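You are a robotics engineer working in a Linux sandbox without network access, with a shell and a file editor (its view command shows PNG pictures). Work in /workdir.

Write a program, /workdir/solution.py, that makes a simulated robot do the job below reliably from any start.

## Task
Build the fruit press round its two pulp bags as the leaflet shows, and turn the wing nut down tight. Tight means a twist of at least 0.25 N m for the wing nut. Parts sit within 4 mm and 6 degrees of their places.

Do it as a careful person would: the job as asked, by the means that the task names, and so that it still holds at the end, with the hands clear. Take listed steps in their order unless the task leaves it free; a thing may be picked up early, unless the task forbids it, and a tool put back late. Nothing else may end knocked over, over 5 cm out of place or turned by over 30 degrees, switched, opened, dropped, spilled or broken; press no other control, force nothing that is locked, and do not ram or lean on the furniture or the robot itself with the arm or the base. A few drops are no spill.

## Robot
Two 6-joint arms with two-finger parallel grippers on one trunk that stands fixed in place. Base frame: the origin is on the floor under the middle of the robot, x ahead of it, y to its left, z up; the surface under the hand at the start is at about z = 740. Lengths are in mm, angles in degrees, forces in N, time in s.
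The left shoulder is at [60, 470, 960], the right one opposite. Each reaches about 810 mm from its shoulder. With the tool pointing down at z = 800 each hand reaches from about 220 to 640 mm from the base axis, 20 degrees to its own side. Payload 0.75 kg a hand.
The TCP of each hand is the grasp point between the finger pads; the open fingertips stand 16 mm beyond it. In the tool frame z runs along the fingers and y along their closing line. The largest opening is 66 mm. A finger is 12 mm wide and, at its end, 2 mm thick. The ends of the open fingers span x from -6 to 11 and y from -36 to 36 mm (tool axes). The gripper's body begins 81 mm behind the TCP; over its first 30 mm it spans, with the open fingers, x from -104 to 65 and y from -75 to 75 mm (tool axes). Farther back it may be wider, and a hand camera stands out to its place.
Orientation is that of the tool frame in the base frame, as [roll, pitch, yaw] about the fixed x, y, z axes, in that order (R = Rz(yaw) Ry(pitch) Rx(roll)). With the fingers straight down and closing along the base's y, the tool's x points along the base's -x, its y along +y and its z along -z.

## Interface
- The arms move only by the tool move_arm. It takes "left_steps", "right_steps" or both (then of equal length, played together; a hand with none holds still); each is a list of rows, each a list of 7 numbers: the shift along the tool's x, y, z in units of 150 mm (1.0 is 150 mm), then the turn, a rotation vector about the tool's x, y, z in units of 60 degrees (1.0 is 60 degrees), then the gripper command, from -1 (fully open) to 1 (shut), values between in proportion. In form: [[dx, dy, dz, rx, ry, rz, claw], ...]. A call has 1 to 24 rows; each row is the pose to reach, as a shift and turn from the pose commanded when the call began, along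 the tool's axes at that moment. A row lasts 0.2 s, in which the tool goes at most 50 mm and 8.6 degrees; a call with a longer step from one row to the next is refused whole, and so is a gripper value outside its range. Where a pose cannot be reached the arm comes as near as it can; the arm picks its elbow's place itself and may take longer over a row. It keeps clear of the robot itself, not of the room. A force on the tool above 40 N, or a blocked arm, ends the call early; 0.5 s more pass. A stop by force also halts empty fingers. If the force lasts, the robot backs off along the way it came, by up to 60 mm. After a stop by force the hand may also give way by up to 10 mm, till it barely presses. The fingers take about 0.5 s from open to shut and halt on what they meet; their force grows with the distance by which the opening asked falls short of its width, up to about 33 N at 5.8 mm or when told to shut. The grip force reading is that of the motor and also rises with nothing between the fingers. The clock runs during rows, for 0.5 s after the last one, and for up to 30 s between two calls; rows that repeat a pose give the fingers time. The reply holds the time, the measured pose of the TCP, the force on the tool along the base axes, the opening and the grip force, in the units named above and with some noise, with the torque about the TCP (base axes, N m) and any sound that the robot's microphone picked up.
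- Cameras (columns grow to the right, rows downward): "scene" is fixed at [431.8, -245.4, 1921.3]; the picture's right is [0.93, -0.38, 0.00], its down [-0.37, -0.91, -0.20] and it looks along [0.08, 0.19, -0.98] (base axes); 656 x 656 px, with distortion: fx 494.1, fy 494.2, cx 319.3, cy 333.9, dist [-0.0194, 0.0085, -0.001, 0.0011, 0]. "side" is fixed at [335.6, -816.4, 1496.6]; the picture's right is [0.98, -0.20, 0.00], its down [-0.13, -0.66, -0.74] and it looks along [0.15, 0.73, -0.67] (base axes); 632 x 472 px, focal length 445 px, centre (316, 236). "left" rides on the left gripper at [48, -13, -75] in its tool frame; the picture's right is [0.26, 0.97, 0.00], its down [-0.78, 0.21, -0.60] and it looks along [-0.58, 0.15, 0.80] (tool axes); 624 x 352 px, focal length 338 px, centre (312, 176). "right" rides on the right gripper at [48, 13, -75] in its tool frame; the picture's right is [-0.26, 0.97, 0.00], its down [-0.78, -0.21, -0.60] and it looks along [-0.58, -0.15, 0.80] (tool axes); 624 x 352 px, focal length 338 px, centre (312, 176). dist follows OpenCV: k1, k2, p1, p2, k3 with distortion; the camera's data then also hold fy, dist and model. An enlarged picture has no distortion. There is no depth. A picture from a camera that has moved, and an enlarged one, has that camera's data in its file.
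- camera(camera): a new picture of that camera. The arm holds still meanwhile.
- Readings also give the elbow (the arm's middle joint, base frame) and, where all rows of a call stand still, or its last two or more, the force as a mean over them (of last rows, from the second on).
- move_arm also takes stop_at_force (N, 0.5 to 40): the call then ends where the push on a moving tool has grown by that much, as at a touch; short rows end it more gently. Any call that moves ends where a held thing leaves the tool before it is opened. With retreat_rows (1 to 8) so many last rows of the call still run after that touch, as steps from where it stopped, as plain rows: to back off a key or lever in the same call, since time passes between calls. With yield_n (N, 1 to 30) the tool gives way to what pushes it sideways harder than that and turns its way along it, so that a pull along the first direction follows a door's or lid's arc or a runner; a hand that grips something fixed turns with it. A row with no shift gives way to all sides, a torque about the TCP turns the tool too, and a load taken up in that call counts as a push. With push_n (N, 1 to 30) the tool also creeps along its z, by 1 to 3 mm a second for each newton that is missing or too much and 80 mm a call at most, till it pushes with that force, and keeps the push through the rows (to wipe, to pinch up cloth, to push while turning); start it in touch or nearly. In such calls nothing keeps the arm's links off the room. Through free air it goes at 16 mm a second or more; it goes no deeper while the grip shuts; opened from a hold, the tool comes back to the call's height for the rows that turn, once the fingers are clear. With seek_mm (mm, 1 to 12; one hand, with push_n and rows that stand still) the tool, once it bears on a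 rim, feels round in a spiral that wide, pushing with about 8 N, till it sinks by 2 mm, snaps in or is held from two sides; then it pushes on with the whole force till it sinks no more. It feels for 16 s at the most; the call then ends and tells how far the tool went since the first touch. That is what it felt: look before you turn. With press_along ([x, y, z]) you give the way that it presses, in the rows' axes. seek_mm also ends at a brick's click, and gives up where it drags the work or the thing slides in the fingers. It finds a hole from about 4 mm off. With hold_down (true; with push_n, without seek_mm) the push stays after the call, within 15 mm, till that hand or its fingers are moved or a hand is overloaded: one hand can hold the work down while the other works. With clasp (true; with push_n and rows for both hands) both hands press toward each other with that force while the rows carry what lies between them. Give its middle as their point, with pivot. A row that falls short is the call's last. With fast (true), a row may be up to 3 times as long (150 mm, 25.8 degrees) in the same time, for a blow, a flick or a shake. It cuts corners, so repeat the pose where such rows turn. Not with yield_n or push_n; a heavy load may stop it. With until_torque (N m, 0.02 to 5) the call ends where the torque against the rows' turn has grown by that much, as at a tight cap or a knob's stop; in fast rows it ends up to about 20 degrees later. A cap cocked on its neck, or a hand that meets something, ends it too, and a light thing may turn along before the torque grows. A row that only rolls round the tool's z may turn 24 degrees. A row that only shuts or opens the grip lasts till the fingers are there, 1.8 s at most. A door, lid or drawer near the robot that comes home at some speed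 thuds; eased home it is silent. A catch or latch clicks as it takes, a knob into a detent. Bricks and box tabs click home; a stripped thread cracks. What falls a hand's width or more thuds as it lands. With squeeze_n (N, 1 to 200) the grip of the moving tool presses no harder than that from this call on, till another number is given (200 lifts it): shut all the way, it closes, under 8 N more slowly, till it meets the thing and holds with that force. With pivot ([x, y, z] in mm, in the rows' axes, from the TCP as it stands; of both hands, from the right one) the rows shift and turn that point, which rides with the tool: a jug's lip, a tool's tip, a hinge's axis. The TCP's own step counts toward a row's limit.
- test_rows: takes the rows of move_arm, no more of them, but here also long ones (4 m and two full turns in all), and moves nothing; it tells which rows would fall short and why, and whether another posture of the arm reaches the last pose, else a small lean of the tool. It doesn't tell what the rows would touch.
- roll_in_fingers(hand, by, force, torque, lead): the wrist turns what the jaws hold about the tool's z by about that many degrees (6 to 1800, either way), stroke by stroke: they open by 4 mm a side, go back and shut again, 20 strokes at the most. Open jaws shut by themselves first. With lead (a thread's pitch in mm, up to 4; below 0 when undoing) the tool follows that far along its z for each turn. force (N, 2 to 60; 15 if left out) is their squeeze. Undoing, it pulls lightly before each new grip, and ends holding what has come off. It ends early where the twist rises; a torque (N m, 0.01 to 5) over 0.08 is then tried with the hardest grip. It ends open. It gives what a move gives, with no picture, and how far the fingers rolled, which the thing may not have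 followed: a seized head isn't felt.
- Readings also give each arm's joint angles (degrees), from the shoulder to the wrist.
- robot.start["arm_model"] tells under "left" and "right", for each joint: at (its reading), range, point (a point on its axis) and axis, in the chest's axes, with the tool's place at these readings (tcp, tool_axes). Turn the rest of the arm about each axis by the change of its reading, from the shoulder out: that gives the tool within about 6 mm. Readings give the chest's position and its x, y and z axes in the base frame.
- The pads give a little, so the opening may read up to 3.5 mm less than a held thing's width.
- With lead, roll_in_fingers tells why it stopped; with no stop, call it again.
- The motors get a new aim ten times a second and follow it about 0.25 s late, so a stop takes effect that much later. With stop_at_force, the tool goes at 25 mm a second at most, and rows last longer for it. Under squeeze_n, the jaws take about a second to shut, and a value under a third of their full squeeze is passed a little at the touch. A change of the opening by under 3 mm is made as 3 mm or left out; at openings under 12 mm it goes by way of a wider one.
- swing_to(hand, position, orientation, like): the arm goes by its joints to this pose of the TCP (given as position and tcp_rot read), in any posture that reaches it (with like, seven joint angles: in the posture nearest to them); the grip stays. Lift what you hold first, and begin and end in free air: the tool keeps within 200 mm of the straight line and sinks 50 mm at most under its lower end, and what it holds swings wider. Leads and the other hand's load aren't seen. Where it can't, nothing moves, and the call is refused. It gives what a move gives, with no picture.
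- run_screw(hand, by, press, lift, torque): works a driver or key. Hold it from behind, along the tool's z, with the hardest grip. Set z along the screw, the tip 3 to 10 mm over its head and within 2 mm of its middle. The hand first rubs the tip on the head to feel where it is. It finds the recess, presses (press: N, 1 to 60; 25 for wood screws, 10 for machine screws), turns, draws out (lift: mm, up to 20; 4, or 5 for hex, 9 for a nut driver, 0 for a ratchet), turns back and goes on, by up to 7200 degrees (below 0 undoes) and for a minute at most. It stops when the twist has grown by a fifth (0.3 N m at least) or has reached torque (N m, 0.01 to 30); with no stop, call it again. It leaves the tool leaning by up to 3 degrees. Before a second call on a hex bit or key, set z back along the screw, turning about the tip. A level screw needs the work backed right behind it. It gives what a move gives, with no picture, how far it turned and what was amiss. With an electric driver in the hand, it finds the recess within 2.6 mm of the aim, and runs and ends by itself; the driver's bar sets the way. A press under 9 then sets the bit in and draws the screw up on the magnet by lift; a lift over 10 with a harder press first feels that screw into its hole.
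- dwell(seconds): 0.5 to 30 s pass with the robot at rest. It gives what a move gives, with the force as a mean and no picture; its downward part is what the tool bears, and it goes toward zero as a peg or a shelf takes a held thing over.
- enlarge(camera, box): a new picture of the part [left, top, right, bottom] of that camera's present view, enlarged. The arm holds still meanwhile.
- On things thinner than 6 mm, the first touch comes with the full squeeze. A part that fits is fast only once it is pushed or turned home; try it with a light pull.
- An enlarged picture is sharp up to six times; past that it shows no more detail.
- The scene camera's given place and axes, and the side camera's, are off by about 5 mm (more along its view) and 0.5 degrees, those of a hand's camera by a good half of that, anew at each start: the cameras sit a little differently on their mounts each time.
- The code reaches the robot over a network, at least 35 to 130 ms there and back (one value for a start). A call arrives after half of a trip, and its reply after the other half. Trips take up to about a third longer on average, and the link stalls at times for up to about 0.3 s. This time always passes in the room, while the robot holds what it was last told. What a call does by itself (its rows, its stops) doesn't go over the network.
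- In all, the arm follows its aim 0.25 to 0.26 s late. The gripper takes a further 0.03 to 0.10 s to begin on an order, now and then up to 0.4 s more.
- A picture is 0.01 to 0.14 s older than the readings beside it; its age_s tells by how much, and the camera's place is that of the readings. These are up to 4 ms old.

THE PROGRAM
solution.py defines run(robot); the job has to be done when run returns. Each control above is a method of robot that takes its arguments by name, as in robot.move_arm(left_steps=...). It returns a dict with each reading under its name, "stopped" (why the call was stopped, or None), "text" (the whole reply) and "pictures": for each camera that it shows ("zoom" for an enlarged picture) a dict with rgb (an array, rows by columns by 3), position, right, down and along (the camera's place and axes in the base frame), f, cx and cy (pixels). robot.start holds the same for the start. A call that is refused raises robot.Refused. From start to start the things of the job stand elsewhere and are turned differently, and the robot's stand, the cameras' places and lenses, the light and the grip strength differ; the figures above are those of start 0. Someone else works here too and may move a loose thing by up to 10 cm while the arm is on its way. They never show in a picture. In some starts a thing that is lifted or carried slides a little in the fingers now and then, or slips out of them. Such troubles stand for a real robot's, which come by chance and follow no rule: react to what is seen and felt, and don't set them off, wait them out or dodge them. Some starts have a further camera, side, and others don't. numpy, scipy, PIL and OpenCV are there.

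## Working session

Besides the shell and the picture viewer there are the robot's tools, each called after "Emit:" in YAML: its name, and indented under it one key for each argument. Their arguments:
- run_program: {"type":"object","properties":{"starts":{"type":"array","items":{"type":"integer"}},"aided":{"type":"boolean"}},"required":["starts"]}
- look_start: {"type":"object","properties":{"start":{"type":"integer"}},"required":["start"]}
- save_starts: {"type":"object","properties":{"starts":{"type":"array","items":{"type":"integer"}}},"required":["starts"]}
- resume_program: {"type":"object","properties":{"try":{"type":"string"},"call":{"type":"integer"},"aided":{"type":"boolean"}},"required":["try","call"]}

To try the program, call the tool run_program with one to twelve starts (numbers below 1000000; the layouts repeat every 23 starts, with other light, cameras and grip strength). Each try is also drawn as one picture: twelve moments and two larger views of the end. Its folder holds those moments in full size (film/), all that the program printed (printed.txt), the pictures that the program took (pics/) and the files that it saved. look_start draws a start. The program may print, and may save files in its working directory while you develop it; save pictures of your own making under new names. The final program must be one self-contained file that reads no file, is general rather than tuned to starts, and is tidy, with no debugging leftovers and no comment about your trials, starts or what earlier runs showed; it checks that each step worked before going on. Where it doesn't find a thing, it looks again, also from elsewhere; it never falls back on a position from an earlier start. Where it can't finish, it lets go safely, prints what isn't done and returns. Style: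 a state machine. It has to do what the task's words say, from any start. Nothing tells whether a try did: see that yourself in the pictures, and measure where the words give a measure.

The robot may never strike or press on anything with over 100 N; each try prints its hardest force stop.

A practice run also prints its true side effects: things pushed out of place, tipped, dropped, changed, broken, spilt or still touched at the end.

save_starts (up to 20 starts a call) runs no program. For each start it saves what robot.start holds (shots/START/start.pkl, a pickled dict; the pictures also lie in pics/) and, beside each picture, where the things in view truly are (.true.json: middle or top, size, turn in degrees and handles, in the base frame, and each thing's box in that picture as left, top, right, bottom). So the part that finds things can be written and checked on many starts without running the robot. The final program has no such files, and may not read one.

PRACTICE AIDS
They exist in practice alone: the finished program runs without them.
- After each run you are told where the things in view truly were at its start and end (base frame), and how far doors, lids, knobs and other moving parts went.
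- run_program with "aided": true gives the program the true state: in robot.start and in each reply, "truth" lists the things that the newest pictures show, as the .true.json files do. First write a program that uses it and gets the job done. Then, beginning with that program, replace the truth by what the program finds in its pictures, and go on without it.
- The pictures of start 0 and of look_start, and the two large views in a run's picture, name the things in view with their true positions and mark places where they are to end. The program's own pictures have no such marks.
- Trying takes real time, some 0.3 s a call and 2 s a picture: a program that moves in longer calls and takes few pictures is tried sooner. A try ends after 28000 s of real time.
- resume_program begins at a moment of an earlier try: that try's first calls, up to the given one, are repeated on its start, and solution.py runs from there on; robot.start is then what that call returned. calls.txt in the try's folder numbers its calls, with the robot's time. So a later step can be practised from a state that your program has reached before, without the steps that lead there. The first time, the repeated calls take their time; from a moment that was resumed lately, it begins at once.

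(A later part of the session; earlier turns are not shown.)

```bash
cd /workdir && cat src/10_geometry.py | sed -n 1,140p; cat src/40_arm_model.py
```

```text
"""Builds the fruit press round its two pulp bags and turns the wing nut down tight.

Lengths are in mm and angles in degrees. The world frame has its z along the
spindle, its x away from the spout, and the heights of the robot's base frame.
A pose is a 4 x 4 matrix; most functions also take stacks of poses.
"""
import copy
import enum
import functools
import itertools

import cv2
import numpy as np
from scipy.spatial import ConvexHull
from scipy.spatial.transform import Rotation

X, Y, Z = np.eye(3)


class Trouble(Exception):
    """A step did not work out."""


class Stopped(Trouble):
    """A move ended early."""


class OutOfReach(Trouble):
    """An arm cannot take up a pose."""


# ---------------------------------------------------------------- poses

def unit(v):
    v = np.asarray(v, float)
    return v / (np.linalg.norm(v, axis=-1, keepdims=True) + 1e-12)


def rot(v):
    """Rotation matrices for rotation vectors."""
    v = np.radians(np.asarray(v, float))
    angle = np.linalg.norm(v, axis=-1)[..., None, None]
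    K = np.zeros(v.shape + (3,))
    K[..., 2, 1], K[..., 0, 2], K[..., 1, 0] = v[..., 0], v[..., 1], v[..., 2]
    K = K - K.swapaxes(-1, -2)
    return np.eye(3) + np.sinc(angle / np.pi) * K + np.sinc(angle / (2 * np.pi)) ** 2 / 2 * (K @ K)


def pose(R=np.eye(3), p=(0, 0, 0)):
    R, p = np.asarray(R, float), np.asarray(p, float)
    T = np.zeros(np.broadcast_shapes(R.shape[:-2], p.shape[:-1]) + (4, 4))
    T[..., :3, :3], T[..., :3, 3], T[..., 3, 3] = R, p, 1
    return T


def shift(p):
    return pose(p=p)


def turn(axis, angle):
    return pose(rot(np.multiply.outer(angle, axis)))


def inv(T):
    R = T[..., :3, :3].swapaxes(-1, -2)
    return pose(R, -(R @ T[..., :3, 3:])[..., 0])


def motion(d):
    """The pose for six numbers: a shift and a rotation vector."""
    d = np.asarray(d, float)
    return pose(rot(d[..., 3:]), d[..., :3])


def twist(T):
    """The six numbers of a pose; the inverse of motion."""
    v = Rotation.from_matrix(T[..., :3, :3].reshape(-1, 3, 3)).as_rotvec(degrees=True)
    return np.concatenate([T[..., :3, 3], v.reshape(T.shape[:-2] + (3,))], -1)


def apply(T, points):
    return points @ T[..., :3, :3].swapaxes(-1, -2) + T[..., None, :3, 3]


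def heading(angle):
    angle = np.radians(angle)
    return np.stack([np.cos(angle), np.sin(angle), 0 * angle], -1)


AROUND = heading(np.arange(0, 360, 18))


def azimuth(v):
    return np.degrees(np.arctan2(v[..., 1], v[..., 0]))


def angle_between(a, b):
    return np.degrees(np.arccos(np.clip((unit(a) * unit(b)).sum(-1), -1, 1)))


def between(A, B, parts):
    """Poses on the straight way from A to B."""
    return A @ motion(np.multiply.outer(parts, twist(inv(A) @ B)))


def spread(sigmas):
    return np.diag(np.square(np.asarray(sigmas, float)))


def carried(covariance, T):
    """The covariance of a small motion of the frame T, told in the frame in which T is given."""
    A = np.kron(np.eye(2), T[:3, :3])
    A[:3, 3:] = np.radians(np.cross(T[:3, 3], T[:3, :3].T).T)
    return A @ covariance @ A.T


# ---------------------------------------------------------------- shapes

class Solids:
    """Convex bodies, each given by its planes and its corners, with a ball that holds it."""
    PLANES, CORNERS = 16, 28

    def __init__(self, planes=np.zeros((0, PLANES, 4)), corners=np.zeros((0, CORNERS, 3)), margin=0.0):
        self.planes, self.corners = planes, corners
        middle = (corners.min(1) + corners.max(1)) / 2
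        radius = np.linalg.norm(corners - middle[:, None], axis=2).max(1, initial=0)
        self.balls = np.c_[middle, radius + 2 * max(margin, 3)]
        self.sides = 1 + np.c_[(planes[:, 1:] == planes[:, :1]).all(2), np.ones(len(planes), bool)].argmax(1)

    @classmethod
    def hull(cls, points):
        planes = np.unique(ConvexHull(points).equations.round(4), axis=0)
        assert len(planes) <= cls.PLANES and len(points) <= cls.CORNERS
        return cls(np.resize(planes, (1, cls.PLANES, 4)), np.resize(points, (1, cls.CORNERS, 3)).astype(float))

    @classmethod
    def prism(cls, outline, low, high):
        return cls.hull(prism(outline, low, high))

    @classmethod


# ---------------------------------------------------------------- the arms' geometry

HANDS = ("left", "right")
SIDE = {"left": 1, "right": -1}
OTHER = {"left": "right", "right": "left"}
OFFSET, UPPER_ARM, FOREARM, HAND = 59.55, 300.0, 300.0, 199.75
LOWEST = np.array([-175, -103, 21, -177, -103, -177.0])
HIGHEST = np.array([175, 70, 177, 177, 125, 177.0])
PARKED = np.array([0, -60, 122, 0, 112, 0.0])
FULL_OPENING = 66.0
TRUNK = Solids.union([Solids.box((-250, 212), (-620, 620), (700, 866)),
                      *(Solids.prism(circle(100, 8) + (60, y), 830, 1010) for y in (-470, 470))])


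def links(hand, q):
    """The frames of the six joints and of the tool, in the robot's base frame."""
    side = SIDE[hand]
    T = shift((60, 470 * side, 960))
    frames = []
    for joint, (step, axis) in enumerate((((0, 0, 0), -side * Z), ((0, 0, 0), Y), ((OFFSET, 0, UPPER_ARM), Y),
                                          ((0, 0, 0), -side * X), ((FOREARM, 0, 0), Y), ((0, 0, 0), -side * X))):
        T = T @ pose(rot(np.multiply.outer(q[..., joint] - 90 * (joint == 2), axis)), step)
        frames.append(T)
    return frames + [T @ pose(rot(90 * Y), HAND * X)]


def forward(hand, q):
    return links(hand, q)[-1]


def axes(hand, frames):
    """The direction and a point of each joint's axis."""
    signs = (-SIDE[hand], 1, 1, -SIDE[hand], 1, -SIDE[hand])
    return (np.stack([s * T[..., :3, c] for T, s, c in zip(frames, signs, (2, 1, 1, 0, 1, 0))], -2),
            np.stack([T[..., :3, 3] for T in frames[:6]], -2))


def jacobian(hand, q):
    """Shift of the TCP and turn of the tool for one degree of each joint, along the base axes."""
    frames = links(hand, q)
    axis, point = axes(hand, frames)
    lever = np.radians(np.cross(axis, frames[-1][..., None, :3, 3] - point))
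    return np.concatenate([lever, axis], -1).swapaxes(-1, -2)


def gravity(hand, q, load=0.0):
    """The torque (N m) of the links' weight and of a load (kg) at the TCP about each joint."""
    frames = links(hand, q)
    axis, point = axes(hand, frames)
    torque = np.zeros(q.shape)
    for joint, mass, place in ((1, 0.79, (21, 0, 226)), (3, 0.73, (187, 0, 0)), (5, 0.96, (103, 0, 18)),
                               (5, load, (HAND, 0, 0))):
        lever = apply(frames[joint], np.array([place], float)) - point
        moment = lever[..., 0] * axis[..., 1] - lever[..., 1] * axis[..., 0]
        torque[..., :joint + 1] += 9.81e-3 * mass * moment[..., :joint + 1]
    return torque


def inverse(hand, T):
    """Both wrist postures (second last axis) for tool poses in the base frame; NaN beyond reach."""
    side = -SIDE[hand]
    wrist = T[..., :3, 3] - HAND * T[..., :3, 2] - (60, -470 * side, 960)
    span, upper = np.linalg.norm(wrist, axis=-1), np.hypot(OFFSET, UPPER_ARM)
    crook = np.arctan2(OFFSET, UPPER_ARM)
    waist = np.arctan2(wrist[..., 1], wrist[..., 0])
    with np.errstate(invalid="ignore"):
        shoulder = (np.arccos(wrist[..., 2] / span) - crook
                    - np.arccos((upper ** 2 + span ** 2 - FOREARM ** 2) / (2 * upper * span)))
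        elbow = np.pi + crook - np.arccos((upper ** 2 + FOREARM ** 2 - span ** 2) / (2 * upper * FOREARM))
    forearm = (rot(np.multiply.outer(np.degrees(waist), Z))
               @ rot(np.multiply.outer(np.degrees(shoulder + elbow) - 90, Y)))
    M = forearm.swapaxes(-1, -2) @ T[..., :3, :3] @ rot(-90 * Y)
    return np.degrees(np.stack([np.stack([
        side * waist, shoulder, elbow, side * np.arctan2(flip * M[..., 1, 0], -flip * M[..., 2, 0]),
        flip * np.arccos(np.clip(M[..., 0, 0], -1, 1)), side * np.arctan2(flip * M[..., 0, 1], flip * M[..., 0, 2]),
    ], -1) for flip in (1, -1)], -2))


def joints_near(hand, q, T):
    """The joint angles close to q that give the tool pose T (base frame)."""
    for _ in range(3):
        now, J = forward(hand, q), jacobian(hand, q)
        error = np.append(T[:3, 3] - now[:3, 3], twist(T @ inv(now))[3:])
        q = q + np.linalg.solve(J.T @ J + 0.002 * np.eye(6), J.T @ error)
    return q


class Calibration:
    """Where an arm truly is for its joint readings, learnt from the poses that its camera finds.

    The unknowns are the pose of the arm's base, an offset of each joint, how far the joints
    bend under weight, and the camera's seat on the hand.
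    """
    SIGMAS = np.array([11, 11, 4, 0.5, 0.5, 0.9, 0.6, 0.6, 0.8, 3.5, 2.2, 4.5, 0.02, 0.03, 0.1, 0.1,
                       3, 3, 3, 0.35, 0.35, 0.35])
    SCATTER = spread([0.35] * 3 + [0.08] * 3)

    def __init__(self, hand, mount):
        self.hand, self.base, self.given_mount = hand, np.eye(4), mount
        self.values = np.zeros(len(self.SIGMAS))
        self.covariance = spread(self.SIGMAS)
        self.sightings = []

    def placement(self, values):
        shoulder = shift((60, 470 * SIDE[self.hand], 960))
        return self.base @ shoulder @ motion(values[..., :6]) @ inv(shoulder)

    def bend(self, q, values):
        softness = np.zeros(values.shape[:-1] + (6,))
        softness[..., 1:5] = values[..., 12:16]
        return values[..., 6:12] + softness * (gravity(self.hand, q) - [0, 7, 4, 0, 0, 0])

    @property
    def mount(self):
        return self.given_mount @ motion(self.values[16:])

    def frames(self, q):
        placement = self.placement(self.values)
        return [placement @ T for T in links(self.hand, q + self.bend(q, self.values))]

    def tool(self, q):
        return self.frames(q)[-1]

    def joints(self, T):
        """The readings (two wrist postures) at which the tool has the world pose T; NaN where it cannot."""
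        q = inverse(self.hand, inv(self.placement(self.values)) @ T)
        q = (q - self.bend(q, self.values) + 180) % 360 - 180
        return np.where(((q > LOWEST) & (q < HIGHEST)).all(-1, keepdims=True), q, np.nan)

    def camera(self, q):
        """The camera's poses at the readings q, and how they change with each unknown."""
        values = self.values + 1e-3 * np.vstack([np.zeros(len(self.values)), np.eye(len(self.values))])[:, None]
        T = (self.placement(values) @ forward(self.hand, q + self.bend(q, values))
             @ self.given_mount @ motion(values[..., 16:]))
        return T[0], twist(inv(T[0]) @ T[1:]).transpose(1, 2, 0) / 1e-3

    def expect(self, q):
        """The camera's pose at the readings q, with its covariance."""
        T, J = self.camera(q[None])
        return T[0], J[0] @ self.covariance @ J[0].T + self.SCATTER

    def learn(self, q, T, information):
        weight = information @ np.linalg.inv(np.eye(6) + self.SCATTER @ information)
        self.sightings = self.sightings[:10] + self.sightings[10:][-40:] + [(q, T, weight)]
        readings, found, weights = map(np.array, zip(*self.sightings))
        prior = np.linalg.inv(spread(self.SIGMAS))
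        for step in range(3):
            T, J = self.camera(readings)
            error = twist(inv(T) @ found)[..., None]
            misfit = error.swapaxes(1, 2) @ weights @ error
            weighted = J.swapaxes(1, 2) @ weights / (1 + misfit * (step > 0) / 20)
            self.covariance = np.linalg.inv((weighted @ J).sum(0) + prior)
            self.values = self.values + self.covariance @ ((weighted @ error).sum(0)[:, 0] - prior @ self.values)


# ---------------------------------------------------------------- the hands' shape

# The outline of a finger: for each z, from and to which x it goes and its outer face beyond the pad's.
FINGER = np.array([(16, 0.5, 10.5, 2), (0, -6, 11.5, 9), (-35, -19, 17, 23), (-62, -27, 28, 26), (-78, -20, 22, 26)])
FINGER_SLANT = 0.085
PAD = np.array([5.5, 0, 11])


def finger_points(zs, across):
    """Points on the inner and outer face of the finger on the +y side, with the jaws shut."""
    low, high, outer = (np.interp(-zs, -FINGER[:, 0], FINGER[:, i]) for i in (1, 2, 3))
    return np.array([(x, y, z) for z, a, b, o in zip(zs, low, high, outer)
                     for x in np.linspace(a, b, across) for y in (FINGER_SLANT * (16 - z), o)])


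FINGER_SOLID = Solids.union(Solids.hull(finger_points(FINGER[i:i + 2, 0], 2)) for i in range(len(FINGER) - 1))
HAND_SOLID = Solids.union([Solids.box((-33, 30), (-75, 75), (-106, -78)), Solids.box((-104, -33), (-22, 22), (-130, -85)),
                           Solids.box((-36, 30), (-38, 38), (-215, -106)), Solids.box((25, 65), (-25, 25), (-92, -69))])
FOREARM_SOLID = Solids.box((0, FOREARM + 20), (-32, 32), (-32, 32))
UPPER_ARM_SOLID = Solids.box((-40, 80), (-45, 45), (-60, UPPER_ARM + 30))


def finger_solids(opening):
    finger = FINGER_SOLID.at(shift(opening / 2 * Y))
    return finger + finger.at(np.diag([1.0, -1, 1, 1]))


def fill_hand():
    """Balls that fill a gripper with a margin: x, y, z, radius and the side of the jaw that they ride on."""
    dots = np.vstack([finger_points(np.array([16, 10, 3, -5.0]), 2), finger_points(np.array([-14, -24, -34.0]), 3),
                      finger_points(np.array([-46, -58, -70.0]), 4)])
    balls = [(x, side * y, z, 0.5 + 0.05 * (16 - z), side) for x, y, z in dots for side in (1, -1)]
    balls += [(x, y, -92, 21, 0) for x in (-17, 14) for y in np.linspace(-63, 63, 7)]
    balls += [(x, y, z, 22, 0) for x, z in ((-89, -99), (-92, -117), (-70, -107)) for y in (-9, 9)]
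    balls += [(53, y, -80, 18, 0) for y in (-13, 13)]
    return np.array(balls + [(-45, 0, -116, 22, 0), (-5, 0, -120, 33, 0), (0, 0, -155, 47, 0), (0, 0, -195, 41, 0)])


HAND_BALLS = fill_hand()
FOREARM_BALLS = np.array([(x, 0, 0, 38) for x in range(0, 281, 40)], float)


def hand_points(tools, opening):
    """The middles of a gripper's balls, for tool poses and openings."""
    return apply(tools, HAND_BALLS[:, :3] + np.multiply.outer(opening / 2, np.outer(HAND_BALLS[:, 4], Y)))
```

```bash
cd /workdir && ./lg 19 34 1017 1136 | grep -v -E "^\S+ \S+ +(cam|pan) " | cut -c1-190
```

```text
1264s c1017 fit172 look_at_nut nut q0.72 views [406,407,408] d [0 0.1 -1.1 -0 0.1 8.3] at [-0.3 0.2 977.9]
1264s c1017 NUT asked 186 went 178 z 977.90 yaw 67 gap 1.04
1264s c1017 TIGHTEN [] 
1264s c1017 TWIST right dir [1 0.2 -0.2] x [-0.2 -0 -1 ] q [30 37 82 -77 -50 59] angle 100.0
1267s c1018 jaws r 44 -> 43.8 force 0.1
1274s c1020 swing r [30 31 78 -85 -48 72] 3 err [0.3 -0.2 0.6 0.3 0.1 -0.7]
1274s c1020 jaws l 66 -> 65.5 force 0.0
1275s c1021 swing l [23 47 52 85 74 85] 1 err [0.2 0.1 -0 -0 0.2 0 ]
1276s c1022 glide l 3mm miss [-0.5 -0.9 0.2] F [-13 5 -0] open 65.5
1277s c1023 glide r 33mm miss [-1.9 2.4 0.1] F [1 1 4] open 43.8
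1277s c1026 fit173 look_at_nut nut q0.83 views [409,410,411] d [0.1 -0.1 -0.5 0 -0.1 0 ] at [-0.2 0.1 977.4]
1277s c1026 NUT asked 0 went -0 z 977.38 yaw 67 gap 0.52
1279s c1027 glide r 36mm miss [-2.3 0.7 -0.6] F [1 1 3] open 43.8
1280s c1028 glide r 2mm miss [-1.5 -0 -1.8] F [-7 -3 1] open 43.8
1281s c1029 glide r 2mm miss [-0.7 0.3 0 ] F [-7 -4 2] open 43.8
1282s c1030 jaws r 0 -> 33.5 force 23.0
1296s c1033 glide r* 15mm miss [0.2 0.6 -0.4] F [-4 -10 0] M [0.0,0.04,0.3] open 32.0
1298s c1034 jaws r 44 -> 44.0 force 0.1
1300s c1035 glide r 49mm miss [0.5 0.2 -0.7] F [2 3 -4] open 44.0
1300s c1038 fit174 look_at_nut nut q0.81 views [412,413,414] d [-0 -0.1 -0.3 -0.2 -0.1 12 ] at [-0.2 0 977.1]
1300s c1038 NUT asked 99 went 87 z 977.12 yaw -20 gap 0.27
1300s c1038 TWISTED hand 99 nut 87 resisted False
1300s c1038 CRANK [] 
1300s c1038 TIGHTEN [] 
1300s c1038 TWIST left dir [0.8 0 -0.6] x [-0.6 -0 -0.8] q [55 39 61 -48 41 61] angle 73.8676807815119
1302s c1039 jaws l 44 -> 43.5 force 0.1
1305s c1040 swing_to [31 -6 0 77 51 14 -46] [31.7,-5.0,0.0,77.1,50.9,13.4,-46.0]
1311s c1042 swing r [0 -60 122 0 112 0] 2 err [-1.7 -0.7 -0 -0.1 -0.3 -1 ]
1316s c1043 swing l [55 38 50 -39 51 49] 2 err [0.2 0.2 -0.2 -0.1 -0.2 -0.2]
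1318s c1044 jaws r 66 -> 66.0 force 0.0
1323s c1045 swing r [20 46 47 74 73 121] 1 err [-0.1 0.5 -1.2 -0.6 0.4 0.8]
1324s c1046 glide r 3mm miss [1.4 -0.5 0.5] F [8 4 -1] open 66.0
1325s c1047 glide l 37mm miss [0.2 0.6 -1.6] F [-0 0 2] open 43.5
1325s c1050 fit175 look_at_nut nut q0.86 views [415,416,417] d [0.3 -0.1 -0.1 -0 0 -0 ] at [0.1 -0 977 ]
1325s c1050 NUT asked 0 went 0 z 977.04 yaw -20 gap 0.18
1327s c1051 glide l 34mm miss [0.1 -0.1 -0.7] F [1 -2 3] open 43.5
1328s c1052 jaws l 0 -> 32.0 force 22.9
1339s c1054 glide l* 7mm miss [0.6 0.4 0.5] F [-14 9 0] M [-0.12,-0.2,0.22] open 32.0
1341s c1055 jaws l 44 -> 44.0 force 0.1
1342s c1056 swing l [35 47 34 48 69 -69] 1 err [-0 0.3 -0 -0.2 0 0.1]
1342s c1059 fit176 look_at_nut nut q0.79 views [418,419,420] d [-0.1 -0 -0.6 -0 -0.1 0.4] at [-0 -0 976.4]
1342s c1059 NUT asked 74 went 74 z 976.43 yaw -94 gap -0.43
1342s c1059 TWISTED hand 74 nut 74 resisted False
1342s c1059 CRANK [] 
1342s c1059 TIGHTEN [] 
1342s c1059 TWIST right dir [-0.6 0 -0.8] x [0.8 -0 -0.6] q [35 45 44 34 68 -59] angle 73.8676807815119
1344s c1060 jaws r 44 -> 44.0 force 0.0
1348s c1061 swing l [0 -60 122 0 112 0] 1 err [2.2 -0.7 0.2 -0.6 0.1 1.7]
1356s c1063 swing r [31 39 44 34 75 -58] 2 err [-0 0.3 -0.7 -0.4 0.5 0.3]
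1357s c1064 jaws l 66 -> 66.0 force 0.1
1361s c1065 swing l [23 44 57 85 80 51] 1 err [0.2 0.2 -0.4 -0.4 -0 0.1]
1362s c1066 glide l 2mm miss [0.7 -0.7 -0.7] F [9 -4 -1] open 66.0
1363s c1067 glide r 55mm miss [-0.3 0.1 0.4] F [-1 -1 2] open 44.0
1363s c1070 fit177 look_at_nut nut q0.83 views [421,422,423] d [0 0 -0.1 0.1 -0.1 -0 ] at [-0 -0 976.4]
1363s c1070 NUT asked 0 went 0 z 976.37 yaw -94 gap -0.49
1365s c1071 glide r 28mm miss [-0.8 -1.1 1.2] F [-11 -7 -2] open 44.0
1366s c1072 glide r 2mm miss [1.3 -0.4 0.9] F [4 2 2] open 44.0
1367s c1073 glide r 2mm miss [0.1 -0.2 -1 ] F [-11 -8 -2] open 44.0
1368s c1074 jaws r 0 -> 32.0 force 22.7
1382s c1076 glide r* 5mm miss [-0.8 0.7 -0.5] F [-7 -9 -0] M [0.14,0.03,0.21] open 32.0
1384s c1077 jaws r 44 -> 44.0 force 0.0
1385s c1078 glide r 49mm miss [-0.9 1.2 -0.6] F [-8 -10 -5] open 44.0
1385s c1081 fit178 look_at_nut nut q0.83 views [424,425,426] d [0 0.2 -0.2 0 -0.1 0.4] at [-0 0.1 976.2]
1385s c1081 NUT asked 73 went 73 z 976.16 yaw -166 gap -0.69
1385s c1081 TWISTED hand 73 nut 73 resisted False
1385s c1081 CRANK [] 
1385s c1081 TIGHTEN [] 
1385s c1081 TWIST left dir [-1 0.2 -0.2] x [0.2 -0 -1 ] q [63 51 55 91 -61 -76] angle 73.8676807815119
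1387s c1082 jaws l 44 -> 44.0 force 0.1
1392s c1083 swing r [0 -60 122 0 112 0] 1 err [-0.5 -0.8 0.1 0.1 -0.1 -0.5]
1394s c1084 swing_to [50 39 0 51 93 -14 -40] [49.7,41.6,0.0,51.5,95.3,-13.7,-42.2]
1399s c1086 swing l [63 48 49 96 -62 -87] 2 err [0.2 0.4 -0.3 0.2 -0.1 -0.1]
1400s c1087 jaws r 66 -> 66.0 force 0.1
1405s c1088 swing r [17 48 66 105 84 67] 1 err [0.2 -0.4 0.7 -0.3 -0.3 -0 ]
1406s c1089 glide r 2mm miss [-1.8 0.5 -0.1] F [-9 -2 2] open 66.0
1407s c1090 glide l 33mm miss [-0.6 -0.6 -0.2] F [-1 -2 3] open 44.0
1407s c1093 fit179 look_at_nut nut q0.84 views [427,428,429] d [0 -0 -0.2 0 0 -0.2] at [0 0.1 976 ]
1407s c1093 NUT asked 0 went 0 z 975.95 yaw -167 gap -0.91
1409s c1094 glide l 36mm miss [-0.1 -0.8 -0.4] F [-1 -2 2] open 44.0
1411s c1095 jaws l 0 -> 33.5 force 22.8
1425s c1097 glide l* 6mm miss [-4.7 -4.1 0 ] F [-10 5 3] M [0.28,-0.12,1.09] open 45.5
1427s c1098 jaws l 44 -> 45.8 force 7.7
1428s c1099 glide l 1mm miss [-0 0 -50.2] F [11 -7 -20] open 46.0
1428s c1102 fit180 look_at_nut nut q0.84 views [430,431,432] d [-0 -0.3 -0.2 0.1 -0.1 29.3] at [-0 -0.1 975.7]
1428s c1102 NUT asked 74 went 45 z 975.71 yaw 148 gap -1.15
1428s c1102 TWISTED hand 74 nut 45 resisted False
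1428s c1102 CRANK [] 
1428s c1102 TIGHTEN [] 
1428s c1102 TWIST left dir [-0.8 -0.2 -0.6] x [0.6 0.1 -0.8] q [55 39 61 -49 42 62] angle 73.8676807815119
1428s c1102 jaws l 44 -> 46.0 force 8.0
1430s c1103 STOPPED move_arm stopped in row 3 (left hand): the force on the tool passed its limit at 40 N (the readings are from after the stop); the commanded pose is now the measured one [
1430s c1103 PRINT TIGHTEN: the left arm stopped: stopped in row 3 (left hand): the force on the tool passed its limit at 40 N (the readings are from after the stop); the commanded pose is no
1430s c1103 RECOVER [] 
1433s c1105 STOPPED move_arm stopped in row 7 (left hand): the arm was blocked; the commanded pose is now the measured one [([0.28,-0.17,0.73],[-2.9,1.7,-0.4]),([0.04,-0.02,0.02],[1.4,0.5,0.
1433s c1105 PRINT RECOVER: the left arm stopped: stopped in row 7 (left hand): the arm was blocked; the commanded pose is now the measured one
1433s c1105 RECOVER [] 
1436s c1107 STOPPED move_arm stopped in row 7 (left hand): the arm was blocked; the commanded pose is now the measured one [([-0.01,-0.19,0.29],[-0.2,-0.2,-0.1]),([0.01,0.01,0.04],[0.3,-0.1,
1436s c1107 PRINT RECOVER: the left arm stopped: stopped in row 7 (left hand): the arm was blocked; the commanded pose is now the measured one
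1436s c1107 RECOVER [] 
1439s c1109 STOPPED move_arm stopped in row 4 (left hand): the held thing left the tool; the commanded pose is now the measured one [([0.04,-0.05,0.02],[0.2,-0.2,0.5]),([-0.02,-0.03,0.0],[0.
1439s c1109 PRINT RECOVER: the left arm stopped: stopped in row 4 (left hand): the held thing left the tool; the commanded pose is now the measured one
1439s c1109 RECOVER [] 
1442s c1111 glide l 76mm miss [-0.2 0.7 27.3] F [10 -5 -2] open 43.5
1442s c1111 CHECK nut 
1442s c1112 PRESS MOVED to [-2.4 -0.2 -3.1]
1442s c1114 fit181 inspect nut q0.82 views [433,434,435] d [-0.2 0.2 0.2 0.1 -0.1 -0.2] at [-2.7 -0.1 975.9]
1442s c1114 CRANK [] 
1442s c1114 TIGHTEN [] 
1442s c1114 TWIST left dir [-1 -0.2 -0.2] x [0.2 0 -1 ] q [57 38 82 64 -35 -53] angle 73.8676807815119
1442s c1114 jaws l 44 -> 43.5 force 0.0
1448s c1115 swing l [57 32 77 77 -32 -70] 2 err [0.1 -0.8 -0.8 0.1 0.1 0.1]
1448s c1115 jaws r 66 -> 66.0 force 0.1
1450s c1116 swing r [20 45 48 74 73 120] 2 err [0 -1.4 1.9 -0.2 -0.7 -0.8]
1451s c1117 glide r 4mm miss [-3.7 -0.6 2.8] F [-10 -5 -1] open 66.0
1453s c1118 glide l 34mm miss [0.4 -1.4 16.1] F [2 0 2] open 43.5
1453s c1121 fit182 look_at_nut nut q0.82 views [436,437,438] d [0 0 -0.1 0 0.1 0 ] at [-2.7 -0.1 975.8]
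1453s c1121 NUT asked 0 went -0 z 975.81 yaw 145 gap -1.05
1456s c1122 glide l 41mm miss [0.7 -0.5 10 ] F [1 -1 3] open 43.5
1456s c1123 glide l 3mm miss [0.2 -0.3 6.5] F [2 -0 2] open 43.5
1457s c1124 glide l 3mm miss [-0.1 -0.3 3 ] F [-0 -3 2] open 43.5
1458s c1125 glide l 0mm miss [-0.3 -0.8 3.2] F [-1 0 2] open 43.5
1459s c1126 glide l 1mm miss [0.1 0.3 3.1] F [-1 3 2] open 43.5
1461s c1127 jaws l 0 -> 33.5 force 22.7
1466s c1128 STOPPED move_arm stopped in row 20 (left hand): the torque grew by the amount asked; the commanded pose is now the measured one [([-0.06,-0.05,-0.02],[-2.0,2.4,0.7]),([-0.03,-0.0
1467s c1129 jaws l 44 -> 43.5 force 0.1
1469s c1130 glide l 76mm miss [-1.4 1.2 6.3] F [1 -0 -4] open 43.5
1469s c1132 fit183 look_at_nut nut q0.80 views [439,440] d [0.1 -0.1 -0.2 -0 -0 33.9] at [-2.5 -0.2 975.7]
1469s c1132 NUT asked 34 went 0 z 975.65 yaw 145 gap -1.21
1469s c1132 TWISTED hand 34 nut 0 resisted True
1469s c1132 FINISH [] 
1471s c1133 swing_to [33 6 0 92 -44 14 41] [32.5,8.0,0.0,91.8,-44.0,13.9,40.8]
1476s c1135 swing l [0 -60 122 0 112 0] 1 err [1.5 0.9 -0.4 -0 0.3 1.4]
1481s c1136 swing r [0 -60 122 0 112 0] 1 err [8 -1.3 -1.5 -1.5 1.5 7.9]
1481s c1136 PRINT The press is built and the wing nut is tight.
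1481s c1136 {'move_arm': 2497,'enlarge': 231,'camera': 302,'swing_to': 47,'dwell': 16}
```

```bash
cd /workdir && ./lg 19 37 724 800 | grep -v -E "^\S+ \S+ +(cam|pan) " | cut -c1-170; echo ...;  ./lg 19 37 962 1014 | grep -v -E "^\S+ \S+ +(cam|pan) " | cut -c1-170
```

```text
972s c724 fit107 inspect stave q0.71 views [277,278,279] d [-0.7 -1.8 1 -1.2 0.6 1.7] at [-56.1 -19.9 853 ]
972s c724 CHOOSE hoop 
972s c724 PICK hoop take hoop[-184 316 762] left w16 pad[45 -45 -1] dir[0.1,0.14,-0.99] q[25 21 125 -18 30 92] way[-7 -9 69] then None score 12.1 skew 0
975s c725 jaws l 26 -> 25.6 force 0.0
981s c726 swing l [27 10 124 -14 43 89] 2 err [0.1 -0 -0.2 -0.3 0.2 0.1]
982s c727 glide l 0mm miss [0.9 -0.2 0.7] F [2 -1 1] open 25.6
982s c728 fit108 close_in hoop q0.74 views [280] d [-0.4 -0.4 0.5 1 -1 0 ] at [-184.2 315.8 762.6]
983s c729 glide l 37mm miss [-1.2 -0.2 -2.5] F [1 -1 4] open 25.6
983s c730 fit109 close_in hoop q0.72 views [280,281] d [0 -0.2 0.4 0.7 -0.3 0.4] at [-183.8 316 762.4]
985s c731 glide l 34mm miss [-1.1 0.8 -0.4] F [-4 2 2] open 25.6
986s c732 jaws l 0 -> 16.0 force 33.3
988s c733 glide l 73mm miss [2.8 -1.1 1.9] F [0 0 -8] open 16.0
988s c735 fit110 look_in_hand hoop q0.59 views [282,283] d [-0 -0 -1.6 -1.8 0.9 -0.2] at [-181.6 314.4 837.8]
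988s c735 CARRY hoop 
988s c735 PUT hoop put [0 0 907] drop 4 q[42 38 57 9 76 -49] in[[0.0,0.0,35.0],[0.0,0.0,70.0]] back[2 13 69] score -0.5
996s c737 swing l [42 39 43 9 90 -47] 2 err [-0.1 -0.4 0.5 -0.1 -0.6 0.3]
996s c737 jaws r 66 -> 66.0 force 0.1
998s c738 swing_to [31 30 0 76 -35 -14 -77] [31.5,30.1,0.0,77.3,-34.6,-13.6,-77.5]
1003s c740 swing r [25 50 51 -92 -73 -96] 1 err [-0.1 -0 -0.2 -0.2 -0 -0 ]
1004s c741 glide r 4mm miss [-0.5 0.6 1 ] F [-11 -6 -0] open 66.0
1005s c742 glide l 5mm miss [-0.5 -0.5 2.5] F [-8 7 -4] open 14.0
1005s c745 fit111 measure_load hoop q0.75 views [284,285,286] d [-0 0.1 -1.4 -1.5 2.9 0.8] at [-1.2 -0.8 1005.5]
1008s c746 glide l 74mm miss [0.4 0.4 -0.9] F [2 -2 2] open 14.0
1008s c749 fit112 measure_load hoop q0.71 views [287,288,289] d [-0.2 0 0.4 -0.3 0.1 0.1] at [-0.6 0.4 928.9]
1010s c750 glide l 2mm miss [0.6 0.5 0.8] F [2 -3 1] open 14.0
1011s c751 glide l 2mm miss [0.4 0.5 -0.8] F [6 -6 0] open 14.0
1012s c752 glide l* 5mm miss [3 0 10.9] F [-1 2 9] open 14.0
1014s c753 glide l* 7mm miss [0.2 0.9 -2.5] F [-8 6 -4] open 14.0
1014s c756 fit113 measure_load hoop q0.71 views [290,291,292] d [-0.1 -0.2 -0.1 -0.1 -0 0 ] at [-0.8 1 927.8]
1015s c757 glide l 1mm miss [0.5 0.4 1.5] F [6 -4 -1] open 14.0
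1016s c758 glide l 2mm miss [-0.1 -0.5 -0.7] F [10 -8 -1] open 14.0
1018s c759 glide l* 6mm miss [3.9 0.1 10.8] F [5 -2 14] open 14.0
1019s c760 glide l* 11mm miss [-0.5 -0.1 1.8] F [-7 6 -4] open 14.0
1019s c763 fit114 measure_load hoop q0.71 views [293,294,295] d [-0.1 0 0 -0.2 0 -0 ] at [-1.2 0.4 931.9]
1021s c764 glide l 6mm miss [-1 0.2 -0.8] F [-3 3 -1] open 14.0
1022s c765 glide l 1mm miss [-0.1 0.1 -0.6] F [-9 7 -3] open 14.0
1023s c766 glide l* 6mm miss [3.9 1 11 ] F [-0 1 12] open 14.0
1024s c767 glide l* 9mm miss [-0.6 0.4 -0.8] F [-5 5 -3] open 14.0
1024s c770 fit115 measure_load hoop q0.70 views [296,297,298] d [-0 -0.1 0.2 -0 0 -0.1] at [-1.3 0.7 929.4]
1026s c771 glide l 6mm miss [-0.8 1 -2.6] F [3 -2 1] open 14.0
1027s c772 glide l 3mm miss [0.8 0.7 0.8] F [-7 5 -3] open 14.0
1028s c773 glide l 0mm miss [0.8 0.7 0.8] F [-6 5 -3] open 14.0
1029s c774 glide l 1mm miss [0.2 0.3 0.7] F [-4 5 -3] open 14.0
1031s c775 glide l* 8mm miss [3.8 0.4 9.7] F [4 -2 12] open 14.0
1032s c776 glide l* 13mm miss [-0.6 -0.9 1.4] F [-6 5 -4] open 14.0
1032s c779 fit116 measure_load hoop q0.70 views [299,300,301] d [-0.2 0.2 -0.2 -0.1 -0 0.3] at [-1.3 -0.5 931.9]
1034s c780 glide l 7mm miss [-0.7 -0.1 -1.2] F [1 -1 0] open 14.0
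1035s c781 glide l 0mm miss [-0.5 0.3 -1.1] F [-2 1 -4] open 14.0
1036s c782 glide l* 6mm miss [3.8 -0 10.9] F [3 -3 13] open 14.0
1037s c783 glide l* 9mm miss [-0.2 0.1 -0.5] F [-9 9 -3] open 14.0
1037s c786 fit117 measure_load hoop q0.72 views [302,303,304] d [0.2 -0.1 0 0 -0 -0.4] at [-0.6 0.7 929.7]
1039s c787 glide l 4mm miss [0.8 0.6 1.5] F [-1 2 1] open 14.0
1040s c788 glide l 3mm miss [-0.7 1 -2.2] F [-9 6 -3] open 14.0
1041s c789 glide l 2mm miss [1.1 -1 -0.9] F [12 -9 -1] open 14.0
1042s c790 glide l 0mm miss [1 -0.7 -1 ] F [12 -10 -3] open 14.0
1043s c791 glide l 3mm miss [-1.5 0.6 0.5] F [1 -1 -5] open 14.0
1045s c792 glide l* 10mm miss [2.1 -0.3 6.5] F [3 -1 9] open 14.0
1046s c793 glide l* 1mm miss [3.3 -0 11.3] F [4 -1 12] open 14.0
1048s c794 glide l* 1mm miss [4.1 0.2 16.4] F [-1 2 13] open 14.0
1049s c795 glide l* 14mm miss [0.2 0 -1.3] F [1 -1 -6] open 14.0
1049s c795 PRINT PUT: the hoop does not go into its place
1049s c795 RECOVER hoop 
1052s c797 glide l 71mm miss [0.3 0.5 1.1] F [-11 9 -6] open 14.0
1052s c799 fit118 look_in_hand hoop q0.69 views [305,306] d [0.1 -0.3 -1.5 -2.3 1.7 -1 ] at [-0.4 2.6 1003.9]
1052s c799 CARRY hoop 
1052s c799 PUT hoop put [0 0 907] drop 4 q[40 39 57 16 77 -54] in[[0.0,0.0,35.0],[0.0,0.0,70.0]] back[0 0 70] score -0.7
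1054s c800 swing l [40 39 44 16 90 -50] 1 err [-0.2 -0.2 -0.1 0.2 -0.1 -0.1]
1054s c800 jaws r 66 -> 66.0 force 0.1
...
1214s c962 fit137 look_in_hand hoop q0.73 views [368,369] d [0.1 -0.4 1.1 1.9 1 -0.2] at [-128 193.1 832.4]
1214s c962 CARRY hoop 
1214s c962 PUT hoop put [0 0 907] drop 0 q[43 36 61 7 72 -48] in[[0.0,0.0,35.0],[0.0,0.0,70.0]] back[0 0 70] score 0.0
1218s c963 swing l [43 36 48 6 85 -46] 2 err [-0.1 -0.4 0.3 0.3 -0.3 -0.1]
1218s c963 jaws r 66 -> 66.0 force 0.1
1223s c964 swing r [25 45 61 88 75 49] 1 err [0 -0.4 0.4 -0.3 0.1 0.3]
1224s c965 glide r 3mm miss [0 -1.4 0.4] F [-10 -4 -0] open 66.0
1225s c966 glide l 4mm miss [-0.1 -0.1 2 ] F [-9 9 -5] open 14.8
1225s c969 fit138 measure_load hoop q0.74 views [370,371,372] d [0.1 -0 0.1 -2.6 0.5 0.9] at [-0.9 0.2 1004.6]
1228s c970 glide l 70mm miss [-0.4 -0.6 1.3] F [-1 0 -0] open 14.8
1228s c973 fit139 measure_load hoop q0.71 views [373,374,375] d [-0.2 -0.3 0.4 -0 -0 0.3] at [-1.5 -0.4 930.6]
1229s c974 glide l 3mm miss [0.5 0 2.9] F [0 0 1] open 14.8
1230s c975 glide l 2mm miss [-0.5 -0 1.5] F [-0 -1 0] open 14.8
1232s c976 glide l* 13mm miss [2.5 0.3 5 ] F [3 -3 7] open 14.8
1233s c977 glide l* 1mm miss [4 -0.4 10.1] F [4 -2 13] open 14.8
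1234s c978 glide l* 2mm miss [5.8 -0.4 15.3] F [3 0 16] open 14.8
1236s c979 glide l* 17mm miss [0.1 -0.6 0.5] F [-8 7 -4] open 14.8
1236s c982 fit140 measure_load hoop q0.70 views [376,377,378] d [0 0.1 -0.1 -0 -0 -0 ] at [-0.5 -0.1 930.4]
1237s c983 glide l 4mm miss [-0.4 -0.3 -0.1] F [-0 1 -0] open 14.8
1239s c984 glide l* 11mm miss [2.7 -0.2 5.3] F [2 -1 7] open 14.8
1240s c985 glide l* 2mm miss [4.7 -0.5 9.9] F [4 -2 13] open 14.8
1241s c986 glide l* 1mm miss [5.8 -0.1 15.3] F [4 -1 15] open 14.8
1243s c987 glide l* 16mm miss [0.3 1.1 -0.2] F [-8 8 -4] open 14.8
1243s c990 fit141 measure_load hoop q0.70 views [379,380,381] d [0 -0.1 -0.1 0 -0.1 -0 ] at [-0.3 1.3 929.8]
1244s c991 glide l 3mm miss [1.6 -0.2 2.6] F [-1 2 0] open 14.8
1245s c992 glide l 4mm miss [-0.8 0.9 -1.8] F [-6 5 -2] open 14.8
1246s c993 glide l 1mm miss [-0.5 0.2 -1.6] F [8 -6 -3] open 14.8
1248s c994 glide l 0mm miss [-0.2 -0.1 -1.2] F [8 -7 -2] open 14.8
1249s c995 glide l* 11mm miss [3.6 -0.2 5.4] F [6 -4 11] open 14.8
1250s c996 glide l* 1mm miss [4.4 -0.4 10.6] F [5 -1 13] open 14.8
1252s c997 glide l* 1mm miss [5.5 -0.4 15.7] F [2 1 14] open 14.8
1253s c998 glide l* 15mm miss [-0.6 -0.3 -1.5] F [0 1 -6] open 14.8
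1253s c1001 fit142 measure_load hoop q0.71 views [382,383,384] d [0 0.2 0.2 -0.1 0.1 0 ] at [-1.1 0.2 928.4]
1254s c1002 glide l 4mm miss [-0 0.2 -1.2] F [-4 4 -2] open 14.8
1256s c1003 glide l* 11mm miss [2 -0.9 5 ] F [4 -4 9] open 14.8
1257s c1004 glide l* 2mm miss [2.6 -1.3 7.9] F [3 -3 9] open 14.8
1258s c1005 glide l* 3mm miss [1.8 -1.7 7.4] F [-0 1 7] open 14.8
1259s c1006 glide l* 2mm miss [0.8 -0.5 1.1] F [-7 5 -2] open 14.8
1259s c1009 fit143 measure_load hoop q0.72 views [385,386,387] d [-0.1 0.1 0.1 -0.1 -0.3 0.1] at [1.1 0.5 907.9]
1261s c1010 jaws l 21 -> 20.8 force 0.0
1263s c1011 glide l 69mm miss [0.4 0.3 -1.2] F [-9 8 -4] open 20.8
1263s c1011 CHECK hoop 
1263s c1014 fit144 inspect hoop q0.70 views [388,389,390] d [1.2 0.5 0.1 -0.3 0 0 ] at [1.2 0.5 907.1]
1263s c1014 CHOOSE bag 
1263s c1014 PICK bag take bag[111 -371 796] right w39 pad[0 0 31] dir[0.18,-0.04,-0.98] q[20 52 51 -7 67 41] way[-13 3 69] then left score 8.0 skew 0
```

```bash
cd /workdir && cat fv.py; python fv.py a 19:37 107 113 141 143; ./lg 19 37 0 730 | grep inspect | cut -c1-140; ./lg 19 37 0 1020 | grep "PRESS MOVED"
```

```text
import sys,cv2,numpy as np
# fv.py run start n n n ... : fit overlays in rows up to 1500 px
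out=sys.argv[1]; ims=[]
for a in sys.argv[2:]:
    if ':' in a: d='/workdir/runs/%03d_start%s'%(int(a.split(':')[0]),a.split(':')[1]); continue
    if a[0]=='p':
        import glob; fs=sorted(glob.glob(d+'/pics/*.png')); fs=[f for f in fs if not f.split('/')[-1].startswith('000')]; im=cv2.imread(fs[int(a[1:])-1]); ims.append(cv2.resize(im,(im.shape[1]*300//im.shape[0],300),interpolation=cv2.INTER_AREA)); continue
    lo,hi=(a.split('-')*2)[:2]
    for n in range(int(lo),int(hi)+1):
        im=cv2.imread(d+'/fits/%03d.jpg'%n)
        if im is not None: ims+=np.split(im,im.shape[1]//300,1)
rows=[[]]
for im in ims:
    if sum(i.shape[1] for i in rows[-1])+im.shape[1]>1600: rows.append([])
    rows[-1].append(im)
rows=[np.hstack(r) for r in rows]; W=max(r.shape[1] for r in rows)
cv2.imwrite(f'/workdir/tmp/{out}.png',np.vstack([np.pad(r,((0,0),(0,W-r.shape[1]),(0,0))) for r in rows]))
148s c115 fit11 inspect sleeve q0.77 views [42,43,44] d [0.8 0.4 0.7 -0.2 0.2 -0.5] at [0.8 0.4 858.7]
206s c155 fit18 inspect stave q0.70 views [57,58,59] d [1.5 -1.2 0.5 -0.8 -1.3 -0.8] at [56.9 16.9 852.5]
279s c211 fit29 inspect stave q0.74 views [79,80,81] d [-0.3 0 0.2 0.1 0.2 1.5] at [55.1 -18 852.2]
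369s c274 fit40 inspect stave q0.72 views [101,102,103] d [-0.5 0.1 1.2 0.1 -0.6 -1.1] at [33.8 47.3 853.2]
456s c336 fit51 inspect stave q0.69 views [123,124,125] d [0.1 0.9 1.1 0.8 -0.1 0.3] at [34.4 -46.3 853.1]
558s c417 fit61 inspect stave q0.75 views [156,157,158] d [0.5 -0.6 0.6 0.1 -0 -0.7] at [0.5 57.7 852.6]
646s c482 fit72 inspect stave q0.76 views [178,179,180] d [-0.3 0.4 1.3 0 -0.1 1.3] at [-0.3 -57.9 853.3]
683s c518 fit79 inspect stave q0.71 views [194,195,196] d [0.2 0.1 0.2 0.2 0.2 -0.3] at [-34.1 47.2 852.2]
775s c587 fit90 inspect stave q0.74 views [216,217,218] d [-0.1 0.3 1 0.1 0.1 1.1] at [-34.4 -46.9 853 ]
815s c622 fit97 inspect stave q0.76 views [232,233,234] d [-0 0.7 1 0.3 0.1 0.9] at [-55.5 18.7 853 ]
972s c724 fit107 inspect stave q0.71 views [277,278,279] d [-0.7 -1.8 1 -1.2 0.6 1.7] at [-56.1 -19.9 853 ]
```

View /workdir/tmp/a.png

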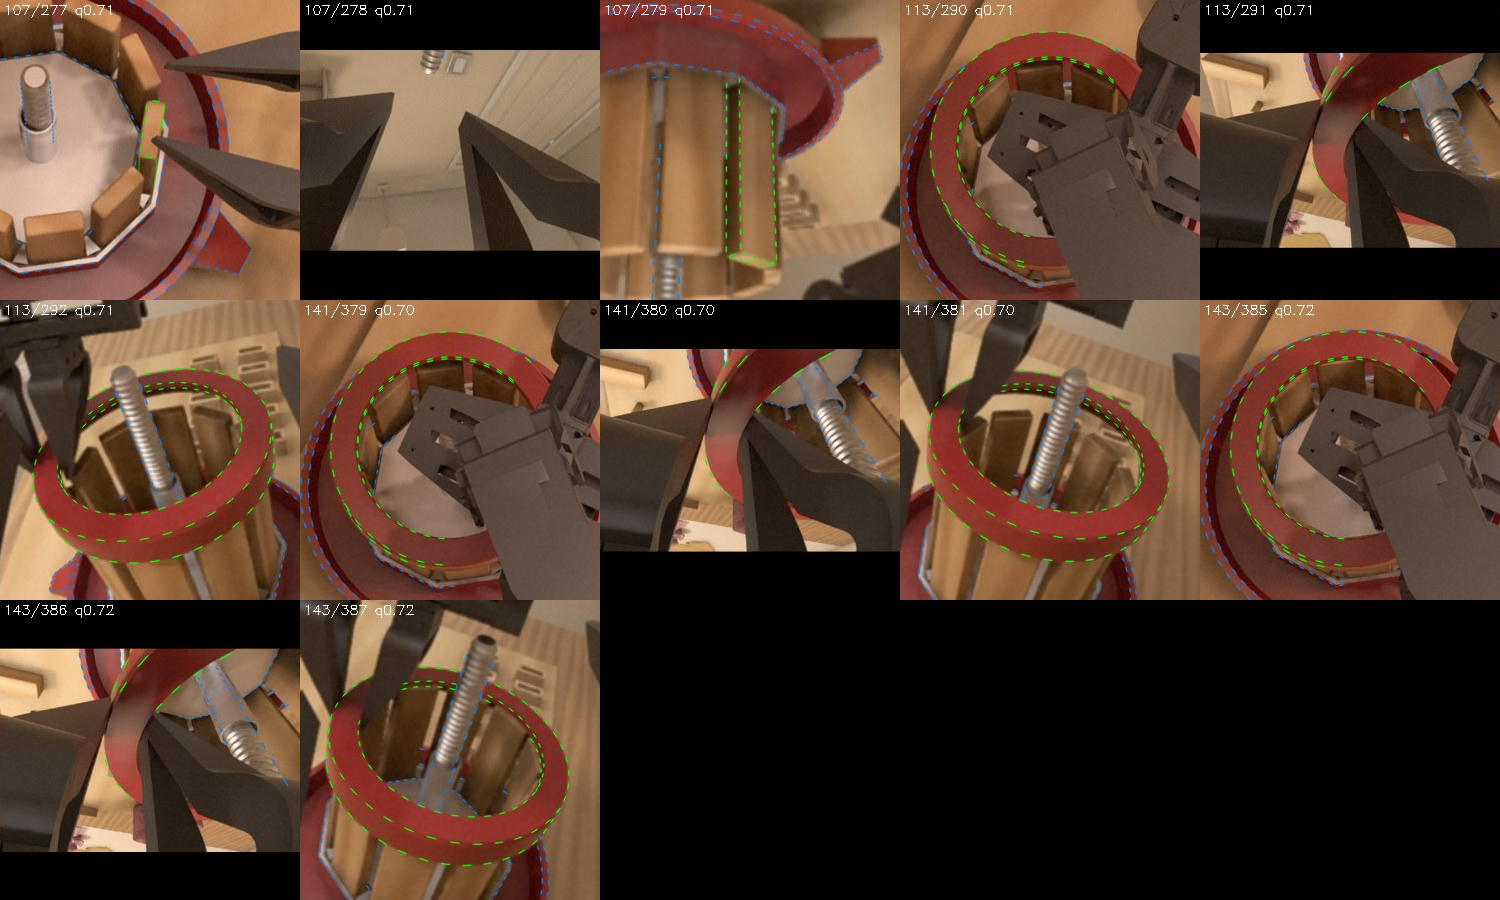

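```bash
cd /workdir && for d in runs/01[89]_*; do n=$(grep -c "measure_load hoop" $d/log.txt); b=$(grep -c "measure_load bag" $d/log.txt); echo -n "$(basename $d):$n/$b "; done; echo; sed -n 1,400p src/30_vision.py | grep -n "def \|^class "
```

```text
018_start1:0/0 018_start10:0/3 018_start11:0/6 018_start13:0/0 018_start16:0/3 018_start19:0/0 018_start2:0/0 018_start20:0/3 018_start23:0/0 018_start26:0/0 018_start36:0/0 018_start6:0/6 019_start24:0/0 019_start25:0/0 019_start29:0/6 019_start30:0/3 019_start34:3/6 019_start35:8/34 019_start37:27/6 019_start38:0/0 019_start39:0/3 019_start46:0/0 019_start49:0/0 019_start50:3/3 
8:def shades(colours):
13:def edginess(slope):
17:def camera_pose(picture):
22:class View:
26:    def __init__(self, image, T, focal, centre, cover=Solids()):
34:    def of(cls, picture, T, cover=Solids()):
39:    def overhead(cls, views, xs, ys, scale=1.3):
61:    def eye(self):
65:    def lens(self):
68:    def project(self, points):
72:    def on_level(self, pixels, height):
78:    def inside(self, pixels, border=3):
81:    def sees(self, point, cover=Solids()):
85:    def wood(self):
90:    def shown(self, edges, cover=Solids()):
96:    def colours(self, points):
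100:    def edge_map(self, level):
126:    def trace(self, edges, poses, own_side):
137:    def rate(self, edges, poses, slack, own_side=False):
146:    def without(self, mask):
153:    def scan(self, edges, poses, most, level=2, tile=48):
179:    def probe(self, edges, slack):
201:class Fit:
207:    def __init__(self, edges, start, views, frame, covariance, cover=Solids(), body=Solids()):
216:    def pose(self):
220:    def quality(self):
224:    def merit(self):
228:    def doubt(self):
232:    def seen(self, least=3):
238:    def search(self, slacks, count=600, keep=4):
259:    def linearise(self, view, edges, d, slack):
272:    def refine(self, slacks):
292:    def solve(self, coarse, fine=(3, 2, 1.4, 1, 0.7, 0.5, 0.5), count=600, keep=4):
301:    def shake(self, rounds=4):
314:def locate_camera(view, built, cover=Solids()):
334:def find_kit(picture):
```

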